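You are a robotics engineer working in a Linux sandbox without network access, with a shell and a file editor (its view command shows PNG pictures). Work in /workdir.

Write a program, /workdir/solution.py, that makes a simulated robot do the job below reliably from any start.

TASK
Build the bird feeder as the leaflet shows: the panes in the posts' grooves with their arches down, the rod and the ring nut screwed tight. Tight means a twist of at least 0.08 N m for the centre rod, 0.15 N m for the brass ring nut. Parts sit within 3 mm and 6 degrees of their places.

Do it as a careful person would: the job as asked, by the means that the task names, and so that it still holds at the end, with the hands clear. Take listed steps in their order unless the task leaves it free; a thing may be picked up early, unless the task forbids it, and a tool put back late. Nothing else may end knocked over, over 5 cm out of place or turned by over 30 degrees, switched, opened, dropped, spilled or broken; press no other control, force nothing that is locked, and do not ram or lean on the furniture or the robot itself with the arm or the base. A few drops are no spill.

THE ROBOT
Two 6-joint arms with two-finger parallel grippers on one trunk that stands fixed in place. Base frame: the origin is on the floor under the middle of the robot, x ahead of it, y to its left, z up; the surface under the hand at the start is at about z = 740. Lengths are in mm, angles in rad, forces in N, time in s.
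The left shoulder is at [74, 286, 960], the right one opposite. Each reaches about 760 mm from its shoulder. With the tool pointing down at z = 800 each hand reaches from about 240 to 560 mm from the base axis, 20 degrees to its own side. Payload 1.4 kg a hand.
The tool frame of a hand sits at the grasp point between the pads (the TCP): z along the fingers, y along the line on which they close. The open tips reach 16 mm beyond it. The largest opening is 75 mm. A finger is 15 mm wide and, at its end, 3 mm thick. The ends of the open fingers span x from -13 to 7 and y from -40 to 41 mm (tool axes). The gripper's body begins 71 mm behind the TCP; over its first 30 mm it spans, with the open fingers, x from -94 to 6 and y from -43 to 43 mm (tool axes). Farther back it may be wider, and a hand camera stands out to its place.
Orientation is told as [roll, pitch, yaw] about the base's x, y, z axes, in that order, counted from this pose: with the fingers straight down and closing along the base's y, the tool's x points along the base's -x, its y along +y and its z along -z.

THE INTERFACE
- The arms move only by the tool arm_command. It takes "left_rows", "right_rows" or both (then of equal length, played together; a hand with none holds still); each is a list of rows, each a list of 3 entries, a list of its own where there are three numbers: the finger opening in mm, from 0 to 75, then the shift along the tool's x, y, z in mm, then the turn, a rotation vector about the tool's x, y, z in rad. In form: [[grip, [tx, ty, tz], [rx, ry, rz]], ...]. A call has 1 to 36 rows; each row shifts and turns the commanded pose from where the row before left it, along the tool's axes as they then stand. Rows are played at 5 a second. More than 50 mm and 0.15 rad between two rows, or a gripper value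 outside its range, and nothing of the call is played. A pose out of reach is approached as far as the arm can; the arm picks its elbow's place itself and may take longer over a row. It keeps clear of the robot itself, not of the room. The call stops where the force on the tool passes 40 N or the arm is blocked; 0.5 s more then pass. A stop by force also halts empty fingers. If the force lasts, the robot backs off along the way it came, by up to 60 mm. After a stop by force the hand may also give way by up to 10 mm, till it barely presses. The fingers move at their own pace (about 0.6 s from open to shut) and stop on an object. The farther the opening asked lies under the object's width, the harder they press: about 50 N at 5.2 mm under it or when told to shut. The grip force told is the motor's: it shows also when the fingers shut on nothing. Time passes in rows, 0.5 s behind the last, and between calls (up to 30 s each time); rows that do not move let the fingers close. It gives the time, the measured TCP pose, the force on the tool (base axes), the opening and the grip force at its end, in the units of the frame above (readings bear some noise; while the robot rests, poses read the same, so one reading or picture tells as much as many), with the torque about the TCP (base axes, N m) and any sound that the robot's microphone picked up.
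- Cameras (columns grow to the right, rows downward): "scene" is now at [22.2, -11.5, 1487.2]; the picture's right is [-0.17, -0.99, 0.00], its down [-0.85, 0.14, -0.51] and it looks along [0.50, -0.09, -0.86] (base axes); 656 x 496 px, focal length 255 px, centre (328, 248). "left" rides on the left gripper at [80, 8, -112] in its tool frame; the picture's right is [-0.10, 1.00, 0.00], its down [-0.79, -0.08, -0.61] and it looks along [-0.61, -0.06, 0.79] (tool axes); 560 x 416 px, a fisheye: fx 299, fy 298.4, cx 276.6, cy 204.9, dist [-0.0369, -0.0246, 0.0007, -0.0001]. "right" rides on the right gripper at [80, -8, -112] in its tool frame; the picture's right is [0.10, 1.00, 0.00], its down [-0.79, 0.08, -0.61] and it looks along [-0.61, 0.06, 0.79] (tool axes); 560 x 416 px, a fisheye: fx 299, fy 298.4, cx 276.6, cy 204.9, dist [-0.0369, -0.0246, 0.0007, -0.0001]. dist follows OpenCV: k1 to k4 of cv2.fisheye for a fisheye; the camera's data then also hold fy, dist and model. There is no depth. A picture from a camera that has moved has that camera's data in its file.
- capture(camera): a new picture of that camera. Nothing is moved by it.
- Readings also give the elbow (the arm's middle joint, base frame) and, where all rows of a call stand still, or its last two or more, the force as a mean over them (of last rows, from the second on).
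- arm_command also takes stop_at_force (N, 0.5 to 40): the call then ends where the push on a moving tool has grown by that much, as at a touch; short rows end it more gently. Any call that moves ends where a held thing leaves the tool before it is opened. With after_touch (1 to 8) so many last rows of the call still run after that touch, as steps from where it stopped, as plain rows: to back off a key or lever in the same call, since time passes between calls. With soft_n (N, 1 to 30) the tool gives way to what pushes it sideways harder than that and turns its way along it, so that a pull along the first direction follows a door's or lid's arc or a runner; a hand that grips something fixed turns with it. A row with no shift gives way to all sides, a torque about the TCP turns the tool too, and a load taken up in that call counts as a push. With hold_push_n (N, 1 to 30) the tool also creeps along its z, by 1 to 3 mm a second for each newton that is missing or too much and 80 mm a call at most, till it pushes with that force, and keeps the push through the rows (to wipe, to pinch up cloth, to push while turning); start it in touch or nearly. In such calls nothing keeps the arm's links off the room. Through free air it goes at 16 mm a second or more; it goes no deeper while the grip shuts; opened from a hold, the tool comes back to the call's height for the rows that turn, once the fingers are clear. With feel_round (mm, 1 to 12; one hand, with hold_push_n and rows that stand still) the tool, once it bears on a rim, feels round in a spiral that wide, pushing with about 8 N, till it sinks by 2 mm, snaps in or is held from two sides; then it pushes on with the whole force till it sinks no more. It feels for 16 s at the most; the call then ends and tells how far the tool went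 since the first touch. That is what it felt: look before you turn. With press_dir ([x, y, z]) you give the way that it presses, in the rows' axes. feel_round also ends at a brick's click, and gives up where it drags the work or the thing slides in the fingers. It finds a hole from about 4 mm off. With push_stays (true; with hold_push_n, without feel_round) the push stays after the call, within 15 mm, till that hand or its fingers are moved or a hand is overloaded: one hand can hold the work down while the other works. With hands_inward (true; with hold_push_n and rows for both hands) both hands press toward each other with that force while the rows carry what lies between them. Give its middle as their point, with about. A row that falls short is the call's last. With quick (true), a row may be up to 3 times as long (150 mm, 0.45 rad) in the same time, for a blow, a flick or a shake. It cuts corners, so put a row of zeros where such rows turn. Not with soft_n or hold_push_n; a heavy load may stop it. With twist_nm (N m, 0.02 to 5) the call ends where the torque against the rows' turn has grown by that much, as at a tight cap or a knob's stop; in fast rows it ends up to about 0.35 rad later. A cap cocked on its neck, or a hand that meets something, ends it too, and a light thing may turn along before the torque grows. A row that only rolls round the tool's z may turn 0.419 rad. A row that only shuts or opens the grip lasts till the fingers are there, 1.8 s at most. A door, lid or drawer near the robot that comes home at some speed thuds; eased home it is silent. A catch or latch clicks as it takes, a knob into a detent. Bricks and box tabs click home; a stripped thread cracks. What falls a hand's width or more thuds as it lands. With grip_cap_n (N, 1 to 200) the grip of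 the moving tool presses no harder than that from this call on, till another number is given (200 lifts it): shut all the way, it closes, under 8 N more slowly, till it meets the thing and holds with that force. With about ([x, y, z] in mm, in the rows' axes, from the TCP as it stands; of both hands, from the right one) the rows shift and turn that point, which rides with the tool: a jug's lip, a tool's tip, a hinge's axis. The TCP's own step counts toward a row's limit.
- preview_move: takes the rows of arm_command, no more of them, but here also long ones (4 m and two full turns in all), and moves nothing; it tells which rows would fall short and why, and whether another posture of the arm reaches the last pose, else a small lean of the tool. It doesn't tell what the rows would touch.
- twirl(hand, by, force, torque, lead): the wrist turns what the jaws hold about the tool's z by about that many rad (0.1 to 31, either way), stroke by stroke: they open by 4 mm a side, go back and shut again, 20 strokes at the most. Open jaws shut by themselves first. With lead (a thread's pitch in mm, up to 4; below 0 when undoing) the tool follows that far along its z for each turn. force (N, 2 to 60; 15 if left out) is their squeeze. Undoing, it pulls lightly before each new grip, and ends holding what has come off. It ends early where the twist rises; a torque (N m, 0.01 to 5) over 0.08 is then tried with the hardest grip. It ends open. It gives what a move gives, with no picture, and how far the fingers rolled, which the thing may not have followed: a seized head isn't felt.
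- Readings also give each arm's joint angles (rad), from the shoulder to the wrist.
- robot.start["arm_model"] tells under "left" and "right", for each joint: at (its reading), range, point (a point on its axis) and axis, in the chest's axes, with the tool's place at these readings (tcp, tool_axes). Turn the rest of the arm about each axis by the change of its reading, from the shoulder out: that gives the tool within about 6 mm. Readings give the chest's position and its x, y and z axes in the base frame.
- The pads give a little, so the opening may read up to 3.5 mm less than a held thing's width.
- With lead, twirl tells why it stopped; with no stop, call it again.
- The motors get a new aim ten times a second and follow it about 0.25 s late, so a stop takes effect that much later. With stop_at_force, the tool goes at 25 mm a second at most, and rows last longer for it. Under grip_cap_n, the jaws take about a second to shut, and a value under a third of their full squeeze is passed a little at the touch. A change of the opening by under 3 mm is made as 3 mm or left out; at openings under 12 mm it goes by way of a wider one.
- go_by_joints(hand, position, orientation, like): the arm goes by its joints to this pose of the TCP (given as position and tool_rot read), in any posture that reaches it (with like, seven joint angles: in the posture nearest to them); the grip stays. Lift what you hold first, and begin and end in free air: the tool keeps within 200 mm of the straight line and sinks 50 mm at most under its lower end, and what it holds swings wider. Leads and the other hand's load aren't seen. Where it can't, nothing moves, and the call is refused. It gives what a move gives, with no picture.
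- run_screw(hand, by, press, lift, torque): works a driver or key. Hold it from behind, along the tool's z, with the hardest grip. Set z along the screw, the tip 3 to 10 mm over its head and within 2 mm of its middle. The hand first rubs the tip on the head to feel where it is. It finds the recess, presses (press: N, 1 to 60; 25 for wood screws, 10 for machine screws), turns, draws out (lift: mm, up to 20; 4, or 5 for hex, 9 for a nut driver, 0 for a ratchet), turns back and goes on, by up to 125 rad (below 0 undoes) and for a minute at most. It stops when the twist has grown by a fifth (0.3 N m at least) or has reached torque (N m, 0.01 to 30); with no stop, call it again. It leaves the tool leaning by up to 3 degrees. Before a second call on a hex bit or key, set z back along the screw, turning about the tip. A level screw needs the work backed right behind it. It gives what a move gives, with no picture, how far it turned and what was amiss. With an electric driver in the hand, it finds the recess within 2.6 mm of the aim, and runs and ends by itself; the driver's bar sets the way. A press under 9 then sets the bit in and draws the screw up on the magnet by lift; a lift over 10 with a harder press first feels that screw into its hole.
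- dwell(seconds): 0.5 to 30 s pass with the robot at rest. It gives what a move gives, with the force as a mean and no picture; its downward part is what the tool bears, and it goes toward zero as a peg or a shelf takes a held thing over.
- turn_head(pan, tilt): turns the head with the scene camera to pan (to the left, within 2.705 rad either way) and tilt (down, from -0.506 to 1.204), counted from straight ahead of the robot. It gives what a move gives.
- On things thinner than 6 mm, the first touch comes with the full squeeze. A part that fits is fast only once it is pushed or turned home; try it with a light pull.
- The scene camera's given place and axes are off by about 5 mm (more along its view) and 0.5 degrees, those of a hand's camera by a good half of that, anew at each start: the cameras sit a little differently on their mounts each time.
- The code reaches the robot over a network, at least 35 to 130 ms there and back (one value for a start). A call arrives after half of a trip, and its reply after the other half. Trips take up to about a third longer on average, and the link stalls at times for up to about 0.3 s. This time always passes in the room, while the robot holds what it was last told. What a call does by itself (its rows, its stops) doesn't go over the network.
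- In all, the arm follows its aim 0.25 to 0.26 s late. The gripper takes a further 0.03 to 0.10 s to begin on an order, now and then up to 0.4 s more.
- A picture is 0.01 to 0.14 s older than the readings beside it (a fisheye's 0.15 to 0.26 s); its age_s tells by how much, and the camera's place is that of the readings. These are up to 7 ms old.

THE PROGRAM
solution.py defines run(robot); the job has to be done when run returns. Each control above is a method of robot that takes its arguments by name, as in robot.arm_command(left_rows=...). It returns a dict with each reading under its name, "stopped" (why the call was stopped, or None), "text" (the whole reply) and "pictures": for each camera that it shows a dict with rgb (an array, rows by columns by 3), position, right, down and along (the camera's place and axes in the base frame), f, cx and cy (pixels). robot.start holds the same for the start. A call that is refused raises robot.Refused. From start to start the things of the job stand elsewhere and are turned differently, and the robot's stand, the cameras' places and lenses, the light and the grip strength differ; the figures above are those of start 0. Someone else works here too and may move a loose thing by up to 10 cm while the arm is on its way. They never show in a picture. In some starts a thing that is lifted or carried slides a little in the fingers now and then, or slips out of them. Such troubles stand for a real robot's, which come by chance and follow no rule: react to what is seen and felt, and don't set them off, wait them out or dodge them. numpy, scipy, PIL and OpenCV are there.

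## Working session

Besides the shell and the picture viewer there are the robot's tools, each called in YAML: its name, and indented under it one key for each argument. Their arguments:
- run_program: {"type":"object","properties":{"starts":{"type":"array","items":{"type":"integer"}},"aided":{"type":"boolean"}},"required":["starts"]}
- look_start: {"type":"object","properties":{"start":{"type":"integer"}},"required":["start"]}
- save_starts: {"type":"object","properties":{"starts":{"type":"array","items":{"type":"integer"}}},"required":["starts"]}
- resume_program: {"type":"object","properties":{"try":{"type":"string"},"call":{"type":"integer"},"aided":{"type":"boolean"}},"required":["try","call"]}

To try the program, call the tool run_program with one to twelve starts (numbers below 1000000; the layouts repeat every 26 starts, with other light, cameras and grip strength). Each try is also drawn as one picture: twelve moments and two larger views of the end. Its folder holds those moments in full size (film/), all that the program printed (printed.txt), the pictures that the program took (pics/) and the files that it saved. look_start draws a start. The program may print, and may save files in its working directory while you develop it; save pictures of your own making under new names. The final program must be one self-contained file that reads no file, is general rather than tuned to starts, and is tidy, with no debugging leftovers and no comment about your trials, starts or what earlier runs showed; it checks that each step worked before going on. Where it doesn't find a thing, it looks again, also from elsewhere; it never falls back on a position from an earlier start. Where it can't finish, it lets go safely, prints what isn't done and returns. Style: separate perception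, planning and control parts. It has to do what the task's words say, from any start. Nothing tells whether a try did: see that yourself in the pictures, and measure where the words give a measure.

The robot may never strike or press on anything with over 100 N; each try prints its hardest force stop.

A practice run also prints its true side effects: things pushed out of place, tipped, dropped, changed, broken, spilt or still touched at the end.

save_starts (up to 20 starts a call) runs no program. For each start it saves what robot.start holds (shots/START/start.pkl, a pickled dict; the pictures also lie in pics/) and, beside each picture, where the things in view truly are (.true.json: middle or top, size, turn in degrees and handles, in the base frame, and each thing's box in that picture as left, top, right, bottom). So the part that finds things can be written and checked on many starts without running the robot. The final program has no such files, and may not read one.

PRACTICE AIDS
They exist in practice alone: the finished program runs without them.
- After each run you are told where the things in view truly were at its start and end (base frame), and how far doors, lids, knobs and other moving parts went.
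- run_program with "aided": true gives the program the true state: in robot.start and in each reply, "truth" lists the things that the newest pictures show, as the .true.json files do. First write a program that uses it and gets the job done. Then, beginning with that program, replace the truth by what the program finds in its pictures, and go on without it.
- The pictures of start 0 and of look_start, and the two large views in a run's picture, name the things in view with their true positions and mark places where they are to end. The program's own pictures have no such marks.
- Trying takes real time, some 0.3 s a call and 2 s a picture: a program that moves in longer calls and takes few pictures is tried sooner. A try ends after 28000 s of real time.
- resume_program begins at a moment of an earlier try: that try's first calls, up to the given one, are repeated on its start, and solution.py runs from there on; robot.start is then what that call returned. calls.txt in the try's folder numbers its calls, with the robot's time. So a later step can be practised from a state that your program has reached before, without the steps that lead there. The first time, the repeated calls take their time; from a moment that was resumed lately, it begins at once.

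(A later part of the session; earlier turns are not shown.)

```bash
cd /workdir/tmp; cat lg.sh; ./lg.sh 035_start64 320 440
```

```text
#!/bin/bash
# lg.sh RUN FROM TO [extra exclude]
awk -v a=$2 -v b=$3 '$1+0>=a && $1+0<=b' /workdir/runs/$1/dev.txt | grep -v "fit \(post rack\|pane rack\|perch block\|rod block\)\|glide off" | grep -v "${4:-XXXX}" | sed -E 's/^ *([0-9]+) +[0-9.]+ +/\1 /; s/ +/ /g; s/\[ /[/g; s/\.( |\])/\1/g' | cut -c1-120
321 -> True h 93.3 err[-0.37 0.18][-4 0 -6] bias[0.1 -0.9 0.9]
321 run_in_grooves
321 descend 90.00
322 -> None h 89.3 err[0.59 0.56][-3 -1 -6] bias[-0.2 -1.3 0.9]
323 descend 45
325 -> None h 45.5 err[-0.14 0.9 ][-1 1 -2] bias[0.2 -1.5 0.9]
326 fit base R n57 sh0.90/0.92 su0 d[-0.3 -0 0.1][0 1 0]
327 fit base L n80 sh0.92/0.91 su2 d[-0 -0.2 0 ][-1 -1 0]
327 -> None h 45.4 err[-0.02 0.7 ][-1 -1 -1] bias[0.2 -1.5 0.9]
327 descend 0.00
329 -> None h 0.1 err[-0.55 0.24][-3 0 -3] bias[0.8 -1.3 0.9]
330 leave
330 let_go right 3.00
331 grip (11.00) right tcp[324.3 -48.4 868.5] gap11.1 F 0.1 M -0.04 0.0 spring -0.02
333 fit base L n70 sh0.91/0.91 su1 d[-0.3 -0.2 0 ][-0 -0 1]
333 fit pane L n24 sh0.70/0.69 su0 d[-0 -0 -0][0 -0 3]
333 fit post L n44 sh0.56/0.63 su0 d[-0.1 -0.1 -0 ][0 -0 1]
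333 fit post L n58 sh0.73/0.62 su1 d[0.2 0.2 -0.2][-0 1 9]
333 fit post L n44 sh0.82/0.81 su1 d[0.1 0 0 ][-0 1 -3]
333 fit post L n36 sh0.45/0.46 su1 d[0.3 -0.1 -0.1][0 0 10]
333 fit post L n58 sh0.73/0.62 su1 d[0.2 0.2 -0.2][-0 1 9]
333 fit post L n36 sh0.43/0.43 su1 d[0.2 -0.1 -0.1][0 0 13]
334 fit base R n132 sh0.88/0.86 su3 d[1.3 0.5 0.3][-0 -1 1]
334 fit pane R n3 sh0.33/0.58 su3 d[0 -0.5 0.3][6 5 19]
334 fit post R n124 sh0.88/0.76 su2 d[-0.2 -0.2 0 ][1 -1 7]
334 fit post R n63 sh0.83/0.76 su1 d[-0 0.1 -0.2][1 -1 1]
334 fit post R n64 sh0.29/0.48 su4 d[0 -0.2 0.5][-0 -0 0]
334 fit post R n23 sh0.69/0.75 su1 d[0.1 0.1 -0.2][-0 0 -0]
334 fit post R n63 sh0.83/0.76 su1 d[-0 0.1 -0.2][1 -1 1]
334 fit post R n23 sh0.69/0.75 su0 d[0.1 0.1 -0.1][-0 0 -0]
334 -> None h 0.0 err[0.38 0.51][-1 -0 0] bias[0.8 -1.3 0.9]
334 CHECKPOINT pane
334 advance
334 install (pane)
334 bring pane ([0 45 25])
334 take right[-8 0 101]z[0.43 0 -0.9 ] pane
335 close_on right[-8 0 101]z[0.43 0 -0.9 ] pane
335 READY parks right
338 fit base R n196 sh0.80/0.78 su3 d[1.1 -1.2 0.4][-3 -3 -2]
338 fit pane R n74 sh0.91/0.82 su2 d[0.3 0.1 0.3][-23 13 -3]
341 grip (0,200.00) right tcp[582.8 -322.1 844.2] gap3.4 F 53.7 M 0.04 0.49 spring -0.15
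341 pull_out right[-8 0 101]z[0.43 0 -0.9 ] [582.8 -322.1 880.2]
342 grip (0,12.00) right tcp[582.8 -322.6 844.2] gap3.6 F 11.6 M 0.49 0.18 spring 0.01
344 let_go right 4.60 14
345 grip (18.60) right tcp[582.4 -323.9 844.8] gap18.5 F 0.0 M 0.1 0.02 spring 0.0
346 TROUBLE the pane is stuck
346 SAY Trying again: the pane is stuck
346 advance
346 find pane
346 track_down pane
348 fit base R n171 sh0.95/0.93 su3 d[-0.7 -1.9 -1.3][-1 2 -2]
350 LIKELY pane 2 shots share 0.80 merit 111 lead 91 [586 -316 794] [0 -0.06 1 ]
354 fit base R n164 sh0.95/0.91 su0 d[0.2 -0.6 -0.3][-1 0 -2]
356 fit base R n119 sh0.95/0.94 su1 d[0.1 -0.2 -0.7][-3 1 -1]
356 LIKELY pane 5 shots share 0.90 merit 272 lead 189 [586 -316 793] [0 -0.05 1 ]
356 install (pane)
356 bring pane ([0 45 25])
356 take right[-4 0 101]z[0.15 0 -0.99] pane
356 close_on right[-4 0 101]z[0.15 0 -0.99] pane
358 fit base R n127 sh0.92/0.90 su2 d[-0.3 -0.7 -1.2][-1 1 -1]
358 fit pane R n74 sh0.85/0.75 su11 d[0 -1.1 0 ][-58 10 -3]
361 grip (0,200.00) right tcp[582.3 -318.7 844.3] gap3.7 F 54.1 M 0.0 0.1 spring -0.02
361 pull_out right[-4 0 101]z[0.15 0 -0.99] [582.3 -318.7 880.3]
362 grip (0,12.00) right tcp[582.3 -318.7 844.3] gap3.9 F 11.6 M 0.1 0.08 spring 0.05
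364 let_go right 4.60 14
365 grip (18.60) right tcp[581.4 -318.9 844.8] gap18.5 F 0.0 M 0.03 0.03 spring 0.01
366 TROUBLE the pane is stuck
366 SAY Trying again: the pane is stuck
366 advance
366 find pane
366 track_down pane
368 fit base R n213 sh0.97/0.93 su2 d[-0.7 -0.1 -0.9][-1 3 2]
370 LIKELY pane 2 shots share 0.86 merit 142 lead 133 [586 -316 793] [0 0.06 1 ]
374 fit base R n111 sh0.93/0.92 su1 d[0.2 -0.4 -0.6][-2 0 -0]
376 LIKELY pane 5 shots share 0.91 merit 301 lead 213 [586 -316 793] [-0 -0.05 1 ]
376 install (pane)
376 bring pane ([0 45 25])
376 take right[12 0 101]z[0.15 0 -0.99] pane
376 close_on right[12 0 101]z[0.15 0 -0.99] pane
378 fit base R n133 sh0.92/0.90 su0 d[-0.3 -0.2 -0.4][-1 0 -0]
378 fit pane R n65 sh0.87/0.78 su7 d[0.2 -0.2 0 ][-49 17 -8]
381 grip (0,200.00) right tcp[582.5 -301.5 844 ] gap3.7 F 53.5 M 0.02 0.2 spring -0.09
381 pull_out right[12 0 101]z[0.15 0 -0.99] [582.5 -301.5 880 ]
382 grip (0,12.00) right tcp[582.6 -301.5 844 ] gap3.7 F 11.0 M 0.2 0.11 spring 0.01
386 grip (0,200.00) right tcp[580.6 -308 860.4] gap2.2 F 54.4 M 0.02 0.1 spring -0.02
389 fit base R n118 sh0.90/0.89 su19 d[2.1 0.4 3.8][0 -4 -1]
389 fit pane R n57 sh0.62/0.56 su2 d[1.3 2.7 -0.1][26 -14 11]
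389 rival pane 7 [0.38 2.44 -21.12 0.01 -0.01 0.01]
389 fit pane R n57 sh0.62/0.56 su2 d[1.3 2.7 -0.1][26 -14 11]
389 fit+ pane R n77 sh0.51/0.45 su1 d[-0.3 2.5 3.3][27 -23 13]
389 hand_over right [0.79 0.61 1.73 -0.3 0.79 -1.09] left[34 0 22]z[-0.83 0 0.56]
390 TROUBLE the right arm stopped: stopped in row 5 (right hand): the force on the tool passed its limit at 40 N (the re
390 SAY Trying again: the right arm stopped: stopped in row 5 (right hand): the force on the tool passed its limit at 40
390 advance
390 install (pane)
390 bring pane ([0 45 25])
390 hand_over right [0.26 0.11 2.21 -0.36 0.99 -1.14] left[35 -0 41]z[-0.83 0 0.56]
392 TROUBLE the right arm stopped: stopped in row 9 (right hand): the held thing left the tool; the commanded pose is no
392 SAY Trying again: the right arm stopped: stopped in row 9 (right hand): the held thing left the tool; the commanded 
392 advance
392 find pane
392 track_down pane
394 fit base R n187 sh0.96/0.94 su1 d[-0.4 -0.9 -0.7][-2 1 -1]
396 LIKELY pane 2 shots share 0.85 merit 124 lead 106 [587 -317 793] [-0 -0.07 1 ]
400 fit base R n121 sh0.94/0.92 su1 d[-0.4 0.1 -1.2][-2 2 0]
402 LIKELY pane 5 shots share 0.89 merit 291 lead 181 [586 -316 793] [-0.01 0.06 1 ]
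402 install (pane)
402 bring pane ([0 45 25])
402 take right[1 0 100]z[-0 0 -1] pane
402 close_on right[1 0 100]z[-0 0 -1] pane
404 fit base R n115 sh0.90/0.89 su1 d[-0.4 -0 -1.1][-2 2 -0]
404 fit pane R n50 sh0.89/0.81 su7 d[-0 -0.5 0 ][-51 2 -3]
407 grip (0,200.00) right tcp[582.2 -314.1 844.2] gap3.7 F 53.6 M 0.0 0.0 spring 0.05
407 pull_out right[1 0 100]z[-0 0 -1] [582.2 -314.1 880.2]
408 grip (0,12.00) right tcp[582.3 -314.1 844.3] gap4.1 F 11.9 M 0.0 -0.05 spring -0.0
410 let_go right 4.10 14
411 grip (18.10) right tcp[582.3 -313.4 848.9] gap18.0 F 0.2 M 0.0 0.01 spring -0.03
412 TROUBLE the pane is stuck
412 SAY Trying again: the pane is stuck
412 advance
412 find pane
412 track_down pane
414 fit base R n175 sh0.96/0.92 su2 d[-0.4 0.5 -0.7][1 3 1]
416 LIKELY pane 2 shots share 0.81 merit 126 lead 105 [586 -317 793] [0.01 -0.05 1 ]
420 fit base R n139 sh0.83/0.83 su1 d[-0.1 -0.8 -0.1][-0 -1 -1]
422 LIKELY pane 5 shots share 0.89 merit 295 lead 214 [586 -317 793] [0 -0.05 1 ]
422 install (pane)
422 bring pane ([0 45 25])
422 take right[1 0 100]z[-0 0 -1] pane
422 close_on right[1 0 100]z[-0 0 -1] pane
424 fit base R n116 sh0.93/0.91 su2 d[-0.5 -0.2 -1.6][-2 2 -0]
424 fit pane R n50 sh0.89/0.81 su8 d[-0 -0.7 0 ][-53 1 -3]
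427 grip (0,200.00) right tcp[582.4 -313.1 843.3] gap3.7 F 53.9 M -0.01 -0.06 spring 0.04
427 pull_out right[1 0 100]z[-0 0 -1] [582.4 -313.1 879.3]
428 grip (0,12.00) right tcp[582.6 -313.1 843.3] gap4.1 F 12.4 M -0.06 -0.01 spring 0.01
430 let_go right 4.60 14
431 grip (18.60) right tcp[582.1 -312.7 846.9] gap18.5 F 0.1 M 0.01 -0.02 spring -0.02
432 TROUBLE the pane is stuck
432 SAY Trying again: the pane is stuck
432 advance
432 find pane
432 track_down pane
434 fit base R n174 sh0.95/0.92 su3 d[-1 -1.2 -0.8][-2 1 -1]
436 LIKELY pane 2 shots share 0.85 merit 138 lead 128 [586 -317 793] [-0 0.05 1 ]
440 fit base R n132 sh0.92/0.91 su1 d[0.1 -0 -0.2][-2 0 -0]
```

```bash
cd /workdir; cat src/m_drive.py; cat tmp/rd.py
```

```text
# ======================================================================================================================
# Control: playing paths as rows
# ======================================================================================================================

class Driver:
    """Moves the arms along paths of postures and keeps track of what they were last told."""

    DRAG = vec(3, 5, 2.4, 2.2, 1.5, 1) / 1000

    def __init__(self, robot, world):
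        self.robot, self.world = robot, world
        self.aims = {arm: arm.q.copy() for arm in world.arms}
        self.grips = {arm: 75.0 for arm in world.arms}
        self.reply = robot.start

    def _rows(self, arm, postures):
        rows, before = [], self.aims[arm]
        for q in postures:
            for count in itertools.count(1):
                stops = np.linspace(before, q, count + 1)
                tools = arm.forward(stops, nominal=True)
                ways = np.array([offset(a, b) for a, b in zip(tools, tools[1:])])
                if (np.linalg.norm(ways.reshape(-1, 2, 3), axis=2) < (49.5, 0.149)).all():
                    break
            rows += [(stop, [self.grips[arm], way[:3].tolist(), way[3:].tolist()]) for stop, way in zip(stops[1:], ways)]
            before = q
        return rows

    def play(self, arm, postures, **options):
        """Plays postures, one to a row; raises Trouble if the arm was stopped or could not follow."""
        rows = self._rows(arm, postures)
        for begin in range(0, len(rows), 36):
            stops, part = zip(*rows[begin:begin + 36])
            try:
                load, self.reply = arm.held, self.robot.arm_command(**{arm.name + "_rows": list(part)}, **options)
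            except self.robot.Refused as refusal:
                raise Trouble("a move was refused: %s" % refusal) from refusal
            self.world.read(self.reply)
            self.aims[arm] = stops[-1]
            short = re.search("out of reach|would meet[^.\n]*", self.reply["text"])
            cause = self.reply["stopped"] or (short and short.group()) or (load is not arm.held and "it lost its load")
            if cause:
                self.aims[arm] = arm.q.copy()
                raise Trouble("the %s arm stopped: %s" % (arm.name, cause))

    def _finish(self, arm, postures):
        """Plays a path through free air and comes to rest; what the arm then lags beyond its friction is an offset."""
        lead = self._led(arm, postures, 1.0)[-1] - postures[-1]
        self.play(arm, np.vstack([postures, postures[-1], postures[-1]]))
        self.aims[arm] = arm.q + np.clip(self.aims[arm] - arm.q, lead - 0.6 * self.DRAG, lead + 0.6 * self.DRAG)

    def go(self, arm, goal, without=()):
        """Goes to a posture by a clear route; an arm that is stopped goes a little way back."""
        room = room_for(self.world, arm, without)
        gap = arm.gap if arm.held else max(arm.gap, self.grips[arm])
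        legs = plan_route(room, arm, self.aims[arm], goal, gap, load_of(arm))
        rows = np.vstack([paced(arm, postures, np.clip(10 + 2.2 * clear, 12, 46)) for postures, clear in legs])
        try:
            self._finish(arm, rows)
        except Trouble:
            self.play(arm, rows[:travel(rows, arm.q).argmin()][::-1][:4])
            raise

    def _led(self, arm, postures, gain=6.0):
        """Postures to ask for so that the joints, which lag by their friction, go through the given ones."""
        steps = np.diff(np.vstack([arm.q, postures]), axis=0)
        lead, led = np.clip(self.aims[arm] - arm.q, -self.DRAG, self.DRAG), []
        for q, change in zip(postures, steps):
            lead = np.clip(lead + gain * change, -self.DRAG, self.DRAG)
            led.append(q + lead)
        return np.array(led)

    def follow(self, arm, postures, top, push=None, **options):
        """Goes along a dense path of postures, pushing with some force on what is in the way."""
        rows = self._led(arm, paced(arm, postures, top))
        if push is not None:
            rows += [arm.jacobian(q).T @ np.r_[push / 1000, 0, 0, 0] / arm.STIFFNESS for q in rows]
        self.play(arm, np.vstack([rows, rows[-1]]), **options)

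    def glide(self, arm, goal, top=20.0, push=None):
        """Takes the tool straight to a pose."""
        self.follow(arm, straight(arm, arm.tool.world(), goal), top, push)

    def glide_freely(self, arm, goal, top=20.0):
        """Glides through free air; by as much as the arm misses the pose, this move and later ones are put right."""
        for _ in range(2):
            postures = straight(arm, arm.tool.world(), goal)
            self.follow(arm, postures, top)
            self.aims[arm] = self.aims[arm] + 0.7 * (arm.q - postures[-1])
            if norm((arm.tool.world() - goal)[:3, 3]) < 4:
                return

    def sink(self, arm, tools, wind_up=0.0):
        """Goes through tool poses, one to a row, with each joint led the way it turns as the tool sinks.

        wind_up, one for each row, first sets the joints back, so that all come to the end from that side.
        """
        postures, margins = arm.inverse(tools)
        if margins.min() < -0.01:
            raise Trouble("out of the %s arm's reach" % arm.name)
        sense = np.where(np.linalg.solve(arm.jacobian(postures[-1]), np.r_[-Z, 0, 0, 0]) < -1e-4, -1, 1)
        rows = postures + sense * (self.DRAG - np.reshape(wind_up, (-1, 1)) * (self.DRAG + 0.008))
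        self.play(arm, np.vstack([rows, rows[-1]]))

    def grip(self, arm, opening, force=200.0):
        self.grips[arm] = float(np.clip(opening, 0, 75))
        self.play(arm, [self.aims[arm]], grip_cap_n=force)

    def twist(self, arm):
        """The torque that works against a hand that turns clockwise, as seen from above."""
        return self.reply[arm.name + "_moment"][2]

    def turn_head(self, pan, tilt):
        self.world.read(self.robot.turn_head(pan=pan, tilt=tilt))

    def look(self, name):
        return self.world.view(name, self.robot.capture(camera=name)["pictures"][name])
import sys
from lib import *
L=load(sys.argv[1]); side=sys.argv[2]
for i in range(int(sys.argv[3]),int(sys.argv[4])+1):
    n,a,r=L[i][:3]
    if side+'_position' in r: print(i,len(a.get(side+'_rows',[])),np.round(r[side+'_position'],1),np.round(r[side+'_tool_rot'],3),'F',np.round(r[side+'_force']),'gap',r[side+'_finger_gap'],'cmd',np.round(np.sum([x[1] for x in a.get(side+'_rows',[[0,[0,0,0]]])],0),1),(r.get('stopped') or '')[:20])
```

```bash
cd /workdir/tmp; export OMP_NUM_THREADS=1; python3 rd.py 035_start64 right 338 346; python3 rd.py 035_start64 right 359 365;  python3 rd.py 035_start64 right 379 393; python3 rd.py 035_start64 right 405 411; python3 rd.py 035_start64 right 425 431; ./lg.sh 035_start64 440 470 "fit base"; python3 rd.py 035_start64 right 444 456
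```

```text
339 3 [ 582.4 -325.7  861.1] [-0.171 -0.45   1.623] F [ 2. -1. -0.] gap 15.0 cmd [-4.4  1.6 14.1] 
340 4 [ 584.  -318.9  845. ] [-0.174 -0.452  1.625] F [ 1. -0.  0.] gap 15.0 cmd [ 2.3  1.6 22.8] 
341 1 [ 582.3 -318.9  844.5] [-0.166 -0.442  1.637] F [-2. -1.  1.] gap 3.4 cmd [0. 0. 0.] 
342 1 [ 582.3 -319.4  844.5] [-0.166 -0.442  1.635] F [-2.  0.  1.] gap 3.6 cmd [0. 0. 0.] 
343 6 [ 581.1 -319.9  847.1] [-0.136 -0.433  1.637] F [ -6.   2. -11.] gap 3.2 cmd [-15.1  -3.  -32.8] 
344 3 [ 582.1 -320.8  845. ] [-0.171 -0.431  1.641] F [ 1. -0. -0.] gap 3.6 cmd [16.5  4.  27.6] 
345 1 [ 581.9 -320.8  845. ] [-0.171 -0.433  1.641] F [ 0.  0. -0.] gap 18.5 cmd [0. 0. 0.] 
346 4 [ 575.8 -336.6  876.1] [-0.169 -0.431  1.641] F [-7.  2. -2.] gap 18.5 cmd [ -0.2   0.5 -37.4] 
359 3 [ 579.9 -320.1  861.8] [-0.19  -0.143  1.62 ] F [ 2. -1.  0.] gap 14.5 cmd [-1.5  4.9 14.4] 
360 4 [ 582.2 -316.2  843.4] [-0.192 -0.15   1.63 ] F [-1.  0.  0.] gap 14.5 cmd [-0.1  2.3 24.6] 
361 1 [ 581.7 -316.3  843. ] [-0.183 -0.15   1.632] F [ 0. -0.  1.] gap 3.7 cmd [0. 0. 0.] 
362 1 [ 581.7 -316.2  843. ] [-0.185 -0.15   1.626] F [ 1. -1.  2.] gap 3.9 cmd [0. 0. 0.] 
363 6 [ 581.  -315.8  847.9] [-0.155 -0.153  1.637] F [ 1. -0. -8.] gap 3.4 cmd [ -6.6  -8.  -41.1] 
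364 3 [ 581.4 -315.8  846.2] [-0.184 -0.15   1.632] F [ 0. -0.  1.] gap 3.6 cmd [ 5.7  7.2 36.1] 
365 1 [ 580.8 -316.2  843.5] [-0.185 -0.15   1.632] F [ 2.  1. -0.] gap 18.5 cmd [0. 0. 0.] 
379 3 [ 580.4 -303.7  861.8] [-0.173 -0.14   1.623] F [ 2. -0.  0.] gap 14.6 cmd [-3.1  5.2 14.6] 
380 4 [ 582.6 -299.3  842.7] [-0.175 -0.141  1.616] F [-1.  1. -0.] gap 14.6 cmd [ 0.2  2.2 24.5] 
381 1 [ 581.9 -299.4  842.8] [-0.171 -0.14   1.625] F [2. 0. 3.] gap 3.7 cmd [0. 0. 0.] 
382 1 [ 582.  -299.4  842.8] [-0.171 -0.14   1.623] F [-1.  1.  0.] gap 3.7 cmd [0. 0. 0.] 
383 6 [ 580.9 -305.   857.1] [-0.147 -0.124  1.618] F [10. -2. -6.] gap 3.2 cmd [ -6.8  -7.6 -41. ] 
384 4 [ 580.5 -305.4  856.8] [-0.143 -0.126  1.615] F [-2. -2. -8.] gap 2.9 cmd [-0.5  0.3  0.1] 
385 4 [ 580.  -305.6  859. ] [-0.143 -0.126  1.613] F [  2.  -2. -10.] gap 2.9 cmd [ -6.4  -3.5 -14.4] 
386 1 [ 580.  -305.7  859.3] [-0.141 -0.124  1.615] F [ 2. -2. -9.] gap 2.2 cmd [0. 0. 0.] 
387 4 [ 579.5 -305.5  860.2] [-0.136 -0.128  1.62 ] F [  1.  -5. -15.] gap 2.2 cmd [ -6.3  -3.6 -12.8] 
388 4 [ 579.3 -305.3  861.6] [-0.136 -0.127  1.616] F [  2.  -4. -17.] gap 2.2 cmd [ -6.1  -3.7 -11.9] 
390 21 [ 579.4 -309.5  861. ] [-0.169 -0.115  1.623] F [-2. -0. -1.] gap 2.2 cmd [-480.9   64.   174.3] stopped in row 5 (ri
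391 14 [ 561.5 -160.3  962.8] [-0.872 -0.517  1.931] F [-2. -0. -1.] gap 0.0 cmd [-241.8   -5.8  -69.9] stopped in row 9 (ri
392 5 [ 590.1 -274.   878.3] [-0.333 -0.207  1.639] F [-7. -1. -1.] gap 0.0 cmd [144.6  16.9  28.2] 
393 7 [ 565.7 -253.7  961. ] [-0.321 -0.274  1.92 ] F [2. 0. 1.] gap 0.0 cmd [-43.9  -5.5 -81.1] 
405 3 [ 580.9 -312.4  862.6] [-0.171 -0.004  1.623] F [ 1.  1. -0.] gap 15.0 cmd [ 2.2  3.5 10.2] 
406 4 [ 582.8 -311.8  843.7] [-0.178 -0.003  1.621] F [-1. -0.  1.] gap 15.0 cmd [-0.8  2.8 25.5] 
407 1 [ 581.6 -311.9  842.7] [-0.171 -0.005  1.616] F [-1.  0.  1.] gap 3.7 cmd [0. 0. 0.] 
408 1 [ 581.7 -311.9  842.8] [-0.171 -0.005  1.616] F [ 0. -1. -1.] gap 4.1 cmd [0. 0. 0.] 
409 6 [ 580.7 -307.9  851.6] [-0.147 -0.033  1.623] F [-0.  0. -8.] gap 3.1 cmd [ -1.2  -7.5 -42.4] 
410 3 [ 581.3 -310.9  848.7] [-0.175 -0.009  1.615] F [ 1. -1.  1.] gap 3.1 cmd [-1.5  6.6 36.7] 
411 1 [ 581.8 -311.1  847.3] [-0.176 -0.003  1.618] F [-2.  0. -1.] gap 18.0 cmd [0. 0. 0.] 
425 3 [ 580.4 -314.4  863.1] [-0.176 -0.002  1.611] F [ 2.  0. -0.] gap 15.1 cmd [ 3.   4.6 12.6] 
426 4 [ 582.2 -311.6  842.4] [-0.175 -0.002  1.623] F [-0. -1.  0.] gap 15.1 cmd [-4.7  2.2 26.1] 
427 1 [ 581.9 -311.1  841.8] [-0.168 -0.002  1.619] F [ 1. -0.  0.] gap 3.7 cmd [0. 0. 0.] 
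428 1 [ 582.1 -311.1  841.8] [-0.169 -0.002  1.618] F [ 1. -0.  1.] gap 4.1 cmd [0. 0. 0.] 
429 6 [ 581.  -310.8  847.3] [-0.143 -0.014  1.623] F [  0.  -1. -10.] gap 3.4 cmd [ -0.4  -7.3 -41.6] 
430 3 [ 581.5 -310.5  845.4] [-0.173 -0.002  1.622] F [1. 0. 2.] gap 3.6 cmd [-0.9  6.6 36.7] 
431 1 [ 581.6 -310.6  845.3] [-0.173 -0.002  1.623] F [-2. -0. -0.] gap 18.5 cmd [0. 0. 0.] 
442 LIKELY pane 5 shots share 0.90 merit 309 lead 207 [586 -317 793] [-0 -0.05 1 ]
442 install (pane)
442 bring pane ([0 45 25])
442 take right[4 0 101]z[0.15 0 -0.99] pane
442 close_on right[4 0 101]z[0.15 0 -0.99] pane
444 fit pane R n69 sh0.79/0.70 su11 d[-0.4 -0.9 -0.1][-55 -22 2]
447 grip (0,200.00) right tcp[582.3 -314.4 845.6] gap3.6 F 54.6 M 0.04 0.17 spring -0.03
447 pull_out right[4 0 101]z[0.15 0 -0.99] [582.3 -314.4 881.6]
448 grip (0,12.00) right tcp[582.2 -314.3 845.6] gap3.7 F 11.3 M 0.17 0.09 spring 0.02
451 grip (0,200.00) right tcp[580.6 -315.5 880.7] gap1.9 F 54.4 M 0.0 0.01 spring 0.07
453 fit pane R n83 sh0.91/0.81 su3 d[-1.6 -0.1 0.7][3 31 3]
453 fit pane R n83 sh0.91/0.81 su3 d[-1.6 -0.1 0.7][3 31 3]
453 hand_over right [0.08 0.14 2.03 -0.06 0.49 -1.27] left[34 -0 40]z[-0.7 0 0.72]
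454 close_on left[34 -0 40]z[-0.7 0 0.72] pane
456 fit pane L n88 sh0.83/0.73 su1 d[0.7 0.1 0.2][-1 -4 -3]
459 grip (0,200.00) left tcp[507.1 -73.5 1020.8] gap2.0 F 53.4 M -0.03 -0.09 spring -0.04
459 let_go right 2.90
460 grip (10.90) right tcp[495.7 -140.8 1022.1] gap10.9 F 0.0 M 0.08 -0.04 spring -0.03
462 fit pane L n76 sh0.80/0.71 su1 d[-0.3 0.2 -0.8][-1 -6 6]
462 fit pane L n76 sh0.80/0.71 su1 d[-0.3 0.2 -0.8][-1 -6 6]
462 hand_over left [-0.03 0.28 1.91 0.6 0.18 -1.34] right[-17 0 101]z[0.56 0 -0.83]
464 close_on right[-17 0 101]z[0.56 0 -0.83] pane
466 fit pane R n103 sh0.83/0.73 su6 d[-0.9 -0.2 -1.6][-4 4 -9]
469 grip (0,200.00) right tcp[446 71.9 963.6] gap2.0 F 53.8 M -0.04 0.03 spring -0.01
469 let_go left 3.00
470 grip (11.00) left tcp[440.5 150.1 975.5] gap11.1 F 0.0 M -0.02 0.01 spring -0.01
445 3 [ 579.7 -316.7  862.3] [-0.189 -0.178  1.628] F [2. 1. 0.] gap 14.6 cmd [ 3.   3.9 10.9] 
446 4 [ 584.2 -311.9  845.6] [-0.194 -0.178  1.63 ] F [0. 0. 1.] gap 14.6 cmd [-2.2  1.9 25.2] 
447 1 [ 581.7 -311.9  844.7] [-0.182 -0.18   1.632] F [-0.  1.  2.] gap 3.6 cmd [0. 0. 0.] 
448 1 [ 581.7 -311.8  844.7] [-0.182 -0.178  1.63 ] F [-0. -1. -0.] gap 3.7 cmd [0. 0. 0.] 
449 6 [ 579.6 -310.4  877.4] [-0.173 -0.185  1.632] F [ 2. -0. -0.] gap 2.6 cmd [ -7.9  -8.  -42.1] 
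450 2 [ 580.2 -312.   879.4] [-0.178 -0.185  1.632] F [-0.  0.  0.] gap 2.6 cmd [ 2.7  0.2 -0.6] 
451 1 [ 580.2 -312.9  879.9] [-0.178 -0.178  1.625] F [ 0. -0. -0.] gap 1.9 cmd [0. 0. 0.] 
452 2 [ 583.  -311.   882.1] [-0.187 -0.178  1.634] F [-0. -0. -0.] gap 1.9 cmd [-3.   0.1  4.7] 
454 16 [ 497.9 -138.6 1020.8] [-1.22  -0.765  2.538] F [ 0.  1. -1.] gap 1.7 cmd [-233.2   21.7  -45.6] 
455 0 [ 497.6 -137.5 1021. ] [-1.22  -0.765  2.54 ] F [ 1.  0. -0.] gap 1.7 cmd [0 0 0] 
```

```bash
cd /workdir; cat src/c_things.py
```

```text
# Each part's origin is the middle of the face that it sits on when it is built in; z is up.
FLOOR, RIM, RECESS, BASE_STUD = 25.0, 39.0, 10.0, 10.0
POST_LENGTH, TENON, POST_AT = 100.0, 10.0, 45.0
ROD_LENGTH, ROD_STUD = 161.0, 25.0
FRAME_HEIGHT, ROOF_HEIGHT, ROOF_PLUG, WASHER_HEIGHT, PIN = 12.0, 53.5, 8.0, 9.5, 11.0
EAVE = FLOOR + POST_LENGTH + FRAME_HEIGHT
RIDGE, SHOULDER, TIP = EAVE + ROOF_HEIGHT, FLOOR + ROD_LENGTH, FLOOR + ROD_LENGTH + ROD_STUD
UPRIGHT, LYING = 0.0, PI / 2
SKIMMING = 17.0
SIDES = (-1, 1)
CORNERS = tuple(itertools.product(SIDES, SIDES))


def base_shape():
    s = Shape("wood", 14)
    s.box((-120, -90, 0), (120, 90, FLOOR))
    s.cone(pose(), FLOOR, 3, FLOOR + BASE_STUD, 3, None)
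    for k in SIDES:
        s.box((-120, k * 76, FLOOR), (120, k * 90, RIM))
        s.box((k * 106, -90, FLOOR), (k * 120, 90, RIM))
        s.bore(shift(k * 82, 0, FLOOR), 18.8, 1.0)
    for k, m in CORNERS:
        s.bore(shift(k * 113, m * 35, RIM), 3.5, 1.0)
        s.bore(shift(k * 35, m * 83, RIM), 3.5, 1.0)
        s.mortise(k * POST_AT, m * POST_AT, FLOOR, 4.7, 1.0)
    s.square(0, 0, RIM, 120, 90, pitch=7.7)
    s.square(0, 0, RIM, 106, 76, True, pitch=7.7)
    return s.done()


def holder_shape(long, wide, high, holes=(), bore=0.0, chamfer=0.0):
    """A wooden holder that is screwed to the table."""
    s = Shape("wood")
    s.box((-long, -wide, 0), (long, wide, high))
    s.square(0, 0, high, long, wide, pitch=5.1)
    for x, y in holes:
        s.bore(shift(x, y, high), bore, chamfer)
    return s.done()


def rod_shape(radius=6.85, length=ROD_LENGTH):
    s = Shape("steel", 5)
    s.cone(pose(), 0, radius, length, radius, ANY, (False, True))
    s.cone(pose(), length, 2.8, length + ROD_STUD, 2.8, ANY, (False, True))
    return s.done()


def cone_shape():
    s = Shape("yellow")
    s.cone(pose(), 0, 31.3, 24, 13, ends=(True, False))
    s.cone(pose(), 24, 13, 37.7, 13, ends=(False, True))
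    s.bore(shift(0, 0, 37.7), 7.6)
    return s.done()


def cup_shape(radius=17.4, high=33.6, inner=15.3):
    s = Shape("blue")
    s.cone(pose(), 0, radius, high, radius)
    s.bore(shift(0, 0, high), inner)
    return s.done()


def post_shape(half=7.85):
    """A post; its grooves face along +x and +y, and widen at the top."""
    s = Shape("red", 5)
    s.box((-half, -half, 0), (half, half, POST_LENGTH), SKIN, 3.1)
    s.box((-3.9, -3.9, 0.7 - TENON), (3.9, 3.9, 0), SKIN, 2.3)
    s.box((-3.9, -3.9, POST_LENGTH), (3.9, 3.9, POST_LENGTH + TENON - 0.7), SKIN, 2.3)
    for (d, e), k in itertools.product(((X, Y), (Y, X)), SIDES):
        for wide, low, high, pitch in ((2.2, 0.5, 88, 5.3), (3.25, 91, 100, 2.3)):
            s.line(half * d + wide * k * e + low * Z, half * d + wide * k * e + high * Z, d, -k * e, LIT, pitch)
    return s.done()


def pane_shape(half=40.0, high=98.0, arch=17.0):
    s = Shape("glass", 6)
    s.box((-half, -1.5, arch), (half, 1.5, high))
    outline = [vec(-half, 0, 0), vec(-half, 0, high), vec(half, 0, high), vec(half, 0, 0)]
    outline += [arch * vec(math.cos(a), 0, math.sin(a)) for a in np.linspace(0, PI, 7)]
    for k in SIDES:
        s.box((k * arch, -1.5, 0), (k * half, 1.5, arch))
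        for a, b in zip(outline, outline[1:] + outline[:1]):
            s.line(a + 1.5 * k * Y, b + 1.5 * k * Y, cross(b - a, Y), k * Y, SKIN, 3.1)
    return s.done()


def frame_shape():
    s = Shape("wood")
    for k in SIDES:
        s.box((-58, k * 30, 0), (58, k * 58, FRAME_HEIGHT))
        s.box((k * 30, -58, 0), (k * 58, 58, FRAME_HEIGHT))
    s.edges_of_box((-58, -58, 0), (58, 58, FRAME_HEIGHT), SKIN, 8.3)
    s.square(0, 0, FRAME_HEIGHT, 58, 58, pitch=6.1)
    s.square(0, 0, FRAME_HEIGHT, 30, 30, True, 5.1)
    for k, m in CORNERS:
        s.mortise(k * POST_AT, m * POST_AT, FRAME_HEIGHT, 4.7, 0.9)
    return s.done()


def perch_shape(half=49.0, radius=6.0, high=20.0, leg=5.15):
    s = Shape("green", 5)
    s.cone(pose(Z * high, rot(Y * PI / 2)), -half, radius, half, radius)
    for k in SIDES:
        s.cone(shift(k * 35, 0, 0), 0, leg, high - radius, leg, ends=(True, False))
        s.cone(shift(k * 35, 0, 0), -PIN, 3, 0, 3, None)
    return s.done()


def roof_shape():
    s = Shape("green", 12)
    rings = [[(k * r, m * r, z) for k, m in ((1, 1), (-1, 1), (-1, -1), (1, -1))]
             for r, z in ((80, 0), (80, 3.5), (12, 38.7))]
    s.solid(np.vstack(rings))
    s.box((-29, -29, -ROOF_PLUG), (29, 29, 0))
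    slopes = [rot(Z * i * PI / 2) @ vec(35.2, 0, 68) for i in range(5)]
    for i in range(4):
        s.line(rings[0][i - 1], rings[0][i], -Z, slopes[i] * (1, 1, 0), SKIN, 5.1)
        s.line(rings[1][i - 1], rings[1][i], slopes[i], slopes[i] * (1, 1, 0), SKIN, 5.1)
        s.line(rings[1][i], rings[2][i], slopes[i], slopes[i + 1], SKIN, 5.1)
    s.grain = 5
    s.cone(pose(), 38.7, 13.75, ROOF_HEIGHT, 13.75, ANY, (False, True))
    s.bore(shift(0, 0, ROOF_HEIGHT), 7.8)
    return s.done()


def washer_shape(radius=16.8, high=WASHER_HEIGHT):
    s = Shape("copper", 5)
    s.cone(pose(), 0, radius, high, radius)
    s.bore(shift(0, 0, high), 3.5)
    return s.done()


def nut_shape(radius=12.4, high=17.6, middle=31.0, ring=11.0, wire=2.2):
    """The ring nut; its ring lies in the plane y = 0."""
    s = Shape("brass", 5)
    s.cone(pose(), 0, radius, high, radius)
    s.bore(turn(X * PI), 3.2)
    centres = [vec(ring * math.sin(a), 0, middle + ring * math.cos(a)) for a in np.arange(13) * PI / 6]
    for a, b in zip(centres, centres[1:]):
        s.cone(pose(a, rotation_onto(Z, b - a)), 0, wire, norm(b - a), wire, ends=(False, False))
    return s.done()


def joined_shape(shape, poses):
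    """The solids of several like things as one shape."""
    s = Shape(shape.colour)
    for t, (_, corners, _) in itertools.product(poses, shape.solids):
        s.solid(carry(t, corners))
    return s.done()


def zone_shape(low, high):
    s = Shape("dark")
    s.box(low, high)
    return s.done()


def spins(count):
    return np.array([turn(Z * a) for a in np.linspace(0, 2 * PI, count, endpoint=False)])


def from_above(height):
    return pose(Z * height, TOOL_DOWN) @ shift(2, 0, 0)


# How a thing is turned: with which grasp, and to which twist (N m).
Thread = collections.namedtuple("Thread", "grasp width twist")


class Kind:
    """What is known of a sort of thing beforehand: its shape, how it may lie, and how it may be gripped.

    folds tells in how many steps round its z it looks the same (0: in any). A rest is a pose in which it stays on the
    table, and the turn after which that looks the same; the first is the usual one. The twins are the turns, end over
    end and in so many rolls round its z, after which its outline is much the same.
    """

    def __init__(self, name, shape, folds, squeeze=200.0, rests=(UPRIGHT,), rolls=1):
        self.name, self.shape, self.folds, self.squeeze = name, shape, folds, squeeze
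        self.spins = self.seat_spins = spins(folds or 24)
        self.twins = turned_by(spins(rolls)[:, None], np.outer((0, PI), X), shape.middle).reshape(-1, 4, 4)
        self.rests = [(self.resting(turn(X * tip)), 2 * PI if tip else folds and 2 * PI / folds) for tip in rests]
        self.stances = np.array([t @ twin for t in [pose()] + [rest for rest, _ in self.rests] for twin in self.twins])
        self.widths = self.costs = self.shallow = self.presses = np.zeros(0)
        self.grasps, self.thread = np.zeros((0, 4, 4)), None

    def fits(self, catches, play, span=0.0, mate=None, entry=0.0, fall=0.0):
        """How it goes in: straight down from the height entry, onto things of the kind mate, till the height fall.

        It may catch at the heights in catches, unless its points at span from its axis are within play (x, y).
        It is lined up at the height hover, where it is still free to move.
        """
        self.catches, self.play, self.span, self.mate = catches, vec(*play), span, mate
        self.entry, self.fall = max(entry, *catches), fall
        self.hover = self.entry if mate is not None and mate.thread else catches[0]

    def screws(self, lead_in, thread):
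        """Its thread takes hold once it has gone on by lead_in."""
        self.thread, self.seat_spins = thread, spins(24)
        self.fall = self.entry - lead_in

    def apart(self, a, b):
        """How far its middle lies apart in two poses, and how far it is turned, its symmetry aside."""
        angles = [norm(offset(a, b @ spin)[3:]) for spin in self.spins] if self.folds else [angle_between(a[:3, 2], b[:3, 2])]
        return norm(carry(a - b, self.shape.middle)), min(angles)

    def settled(self, t):
        """A pose turned round the middle into the nearest of the stances that it may have on a level face."""
        ups = self.stances[:, 2, :3]
        return turned_by(t, rotvec(rotation_onto(ups[(ups @ t[2, :3]).argmax()], t[2, :3])), self.shape.middle)

    def resting(self, t):
        return shift(0, 0, -carry(t, self.shape.corners)[:, 2].min()) @ t

    def pinch(self, point, closing, way, width, depth, tilts, cost=0.0):
        """Adds grasps: the pads close on a point that lies so deep beyond the TCP.

        The way in is tilted round the closing line, and the fingertips never reach farther than without a tilt.
        At the depth SKIMMING their foremost part is set over the point, and then goes on till it meets what that lies on.
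        """
        way = np.asarray(way, float)
        for tilt in tilts:
            along = rot(np.multiply(closing, tilt)) @ way
            tool = pose(point, np.c_[cross(closing, along), closing, along]) @ shift(3 - 0.4 * depth, 0, -depth)
            tips = carry(tool, FINGERTIP) - point
            excess = max((tips @ way).max() - (FINGERTIP[0][2] - depth), 0) * way
            if depth == SKIMMING:
                excess += cross(way, cross(np.average(tips, 0, np.exp(tips @ way / 1.5)), way))
            self.grasps = np.concatenate([self.grasps, [pose(-excess) @ tool]])
            self.widths, self.costs = np.r_[self.widths, width], np.r_[self.costs, cost + 0.3 * min(abs(tilt), 1)]
            self.shallow = np.r_[self.shallow, max(depth - 11.5, 0)]
            self.presses = np.r_[self.presses, 4.5 * (depth == SKIMMING)]


def fan(most, pitch=0.2):
    return np.arange(-most, most + 1e-6, pitch)


BASE = Kind("base", base_shape(), 2)
for along, sign in itertools.product((-55, 0, 55), SIDES):
    BASE.pinch((along, 83, 34), sign * Y, -Z, 14, 10, fan(0.9, 0.3), abs(along) / 150)
    BASE.pinch((113, 0.6 * along, 34), sign * X, -Z, 14, 10, fan(0.9, 0.3), 0.2 + abs(along) / 150)

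ROD = Kind("rod", rod_shape(), 0, rests=[LYING])
ROD.fits([BASE_STUD], (0.6, 0.6))
ROD.screws(5.0, Thread(from_above(148), 14, 0.08))
for height, extra in ((146, 0), (115, 0.1), (80, 0.2), (40, 0.6)):
    ROD.pinch((0, 0, height), X, -Z, 14, 2 if height > 100 else 12, fan(1.6), extra)
ROD.costs += 1.5 * np.arccos(-ROD.grasps[:, 2, 2])

CONE = Kind("cone", cone_shape(), 0, rests=[UPRIGHT, 2.03])
CONE.fits([ROD_LENGTH], (1.0, 1.0), mate=ROD, entry=ROD_LENGTH + ROD_STUD, fall=15.0)
CONE.pinch((0, 0, 31), X, -Z, 26, 10, fan(1.5, 0.15))
CONE.pinch((0, 0, 33), X, -Z, 26, 12.5, fan(1.2, 0.15), 0.8)
CONE.pinch((0, 0, 31), X, unit(-Y + 0.3 * Z), 26, 10, fan(0.6), 0.8)
CONE.pinch((0, 0, 1), X, Z, 61, 8, fan(0.6), 1.5)

CUP = Kind("cup", cup_shape(), 0, squeeze=20.0, rests=[UPRIGHT, LYING])
CUP.fits([RECESS], (0.8, 0.8))
CUP.pinch((0, 0, 25), X, -Z, 36, 8, fan(1.6))
CUP.pinch((0, 0, 29), X, -Z, 36, 12.5, fan(1.2, 0.15), 0.8)
CUP.pinch((0, 0, 8), X, Z, 36, 8, fan(1.6), 0.8)

POST = Kind("post", post_shape(), 1, rests=[LYING], rolls=4)
POST.fits([TENON], (0.8, 0.8), 6)
for closing, (height, extra) in itertools.product((X, Y, -X, -Y), ((84, 0), (50, 0.3))):
    POST.pinch((0, 0, height), closing, -Z, 16, 2 if height > 60 else 9, fan(1.6), extra)
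for closing in (X, Y, -X, -Y):
    POST.pinch((0, 0, 16), closing, Z, 16, 2, fan(1.5, 0.3), 0.5)
    for height, side in itertools.product((4, 20, 35, 50, 65, 80, 96), SIDES):
        POST.pinch((0, 0, height), closing, side * cross(closing, Z), 16, 11.5, fan(0.9, 0.3), 0.8 + (abs(height - 50) > 40))

PANE = Kind("pane", pane_shape(), 2, rests=[LYING])
PANE.fits([POST_LENGTH], (0.9, 0.5), 39, POST, POST_LENGTH + TENON)
for across in range(-24, 25, 4):
    PANE.pinch((across, 0, 89), Y, -Z, 3, 11, fan(1.05, 0.15), abs(across) / 100)
for across, height in itertools.product((-28, 28), (25, 45, 60, 75)):
    PANE.pinch((across, 0, height), Y, -np.sign(across) * X, 3, 6, fan(1.2), 0.5)
for across, side in itertools.product((-28, 28), SIDES):
    PANE.pinch((across, 0, 9), side * Y, Z, 3, 9, fan(1.2), 0.8)
    for tilts, extra in ((np.linspace(-0.9, 0, 7), 2.0), (vec(0.15), 3.0)):  # Fingers that point into the arch ride up it.
        PANE.pinch((across, 0, 2), X, side * Y, 24, 10, side * tilts, extra)
        PANE.pinch((across, 0, 3.5), X, side * Y, 24, SKIMMING, side * tilts, extra + 0.5)

FRAME = Kind("frame", frame_shape(), 4)
FRAME.fits([TENON], (0.9, 0.9), 45, POST, TIP - FLOOR - POST_LENGTH)
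for along, sign in itertools.product((-15, 0, 15), SIDES):
    FRAME.pinch((44, along, 7.5), sign * X, -Z, 28, 12, fan(0.9, 0.15), abs(along) / 150)
    FRAME.pinch((48, along, 6), sign * Z, -X, 12, 8, fan(0.9, 0.3), 1.0)

PERCH = Kind("perch", perch_shape(), 2, rests=[LYING - 0.04])
PERCH.fits([PIN], (0.6, 0.7), 35)
for along, angle in itertools.product((-17, 0, 17), np.radians((-45, -30, -18, 0, 18, 30, 45))):
    PERCH.pinch((along, 0, 20), rot(X * angle) @ Y, rot(X * angle) @ -Z, 12, 10, fan(0.8), abs(along) / 100)
for side, roll in itertools.product(SIDES, (-0.15, 0, 0.15)):
    for along in (-45, -17, 0, 17, 45):
        PERCH.pinch((along, 0, 20), rot(X * roll) @ Z * side, rot(X * roll) @ -Y * side, 12, 13.5 + 8 * abs(roll),
                    fan(0.96, 0.16), abs(along) / 100 + 2 * abs(roll))
    for along in (-17, 17):
        PERCH.pinch((along, 0, 20), rot(X * 3 * roll) @ Z * side, rot(X * 3 * roll) @ -Y * side, 12, 8, fan(0.9, 0.3), 0.2)
    for along, (height, width) in itertools.product((-35, 35), ((4, 10.3), (-7, 6))):
        for closing in (X, -X):
            PERCH.pinch((along, 0, height), rot(Z * roll) @ closing, rot(Z * roll) @ -Y * side, width, 13.5 + 8 * abs(roll),
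                        fan(0.96, 0.16), 0.6 + 2 * abs(roll) + (height < 0))

ROOF = Kind("roof", roof_shape(), 4)
ROOF.fits([SHOULDER + ROOF_PLUG - EAVE, ROOF_PLUG], (1.0, 1.0), 30, ROD, TIP + ROOF_PLUG - EAVE)
for angle in np.radians((0, 22.5, 45, 67.5)):
    ROOF.pinch((0, 0, 47), rot(Z * angle) @ X, -Z, 28, 11, fan(0.8))
ROOF.pinch((0, 0, -4), X, Z, 58, 13.5, fan(0.9, 0.15), 1.0)

WASHER = Kind("washer", washer_shape(), 0)
WASHER.fits([TIP - RIDGE], (0.5, 0.5), mate=ROD)
WASHER.pinch((0, 0, 6.5), X, -Z, 34, 12.5, fan(0.8, 0.1))
WASHER.pinch((0, 0, 4.75), X, Y, 34, 10, fan(0.6), 1.0)

NUT = Kind("nut", nut_shape(), 2, rests=[LYING, UPRIGHT])
NUT.fits([TIP - RIDGE - WASHER_HEIGHT], (0.5, 0.5), mate=ROD)
NUT.screws(5.0, Thread(from_above(22.5), 25, 0.15))
NUT.pinch((0, 0, 9), Y, -Z, 25, 10, fan(2.4))
NUT.pinch((0, 0, 33), Y, -Z, 4.4, 4, fan(1.6))
for roll in (-0.35, 0, 0.35):
    NUT.pinch((0, 0, 9), rot(Z * roll) @ X, -Z, 25, 10, fan(2.4), abs(roll))
    NUT.pinch((0, 0, 9), rot(Z * roll) @ X, rot(Z * roll) @ Y, 25, 12.5, fan(1.0), 0.5 + abs(roll))
for side in SIDES:
    NUT.pinch((0, 0, 22), side * Z, Y, 44, 13, fan(1.0), 1.5)

PERCH_BLOCK = Kind("perch block", holder_shape(85, 55, 17, itertools.product(43 * (np.arange(4) - 1.5), (-35, 35)),
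                                               3.9, 0.6), 2)
POST_RACK = Kind("post rack", holder_shape(85.5, 17, 16), 2)
PANE_RACK = Kind("pane rack", holder_shape(75, 48, 28), 2)
ROD_BLOCK = Kind("rod block", holder_shape(22, 22, 43, [(0, 0)], 8.6), 4)

# What each holder holds, how deep, and where.
STOCK = {POST_RACK: (POST, TENON, [flat(46 * i - 69, 0, 16, PI / 2) for i in range(4)]),
         PANE_RACK: (PANE, 24.0, [flat(40 * i - 60, 0, 4, PI / 2) for i in range(4)]),
         ROD_BLOCK: (ROD, 39.0, [shift(0, 0, 4)])}
PERCH_SLOTS = [flat(43 * (i - 1.5), 0, 17, PI / 2) for i in range(4)]

# The parts' places on the base, in the leaflet's order.
QUARTERS = [turn(Z * i * PI / 2) for i in range(4)]
SEATS = {ROD: [shift(0, 0, FLOOR)],
         CONE: [shift(0, 0, FLOOR)],
         CUP: [shift(k * 82, 0, FLOOR - RECESS) for k in SIDES],
         POST: [quarter @ shift(-POST_AT, -POST_AT, FLOOR) for quarter in QUARTERS],
         PANE: [quarter @ shift(0, POST_AT, FLOOR) for quarter in QUARTERS],
         FRAME: [shift(0, 0, FLOOR + POST_LENGTH)],
         PERCH: [quarter @ shift(0, 113 if i % 2 else 83, RIM) for i, quarter in enumerate(QUARTERS)],
         ROOF: [shift(0, 0, EAVE)],
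         WASHER: [shift(0, 0, RIDGE)],
         NUT: [shift(0, 0, RIDGE + WASHER_HEIGHT)]}
```

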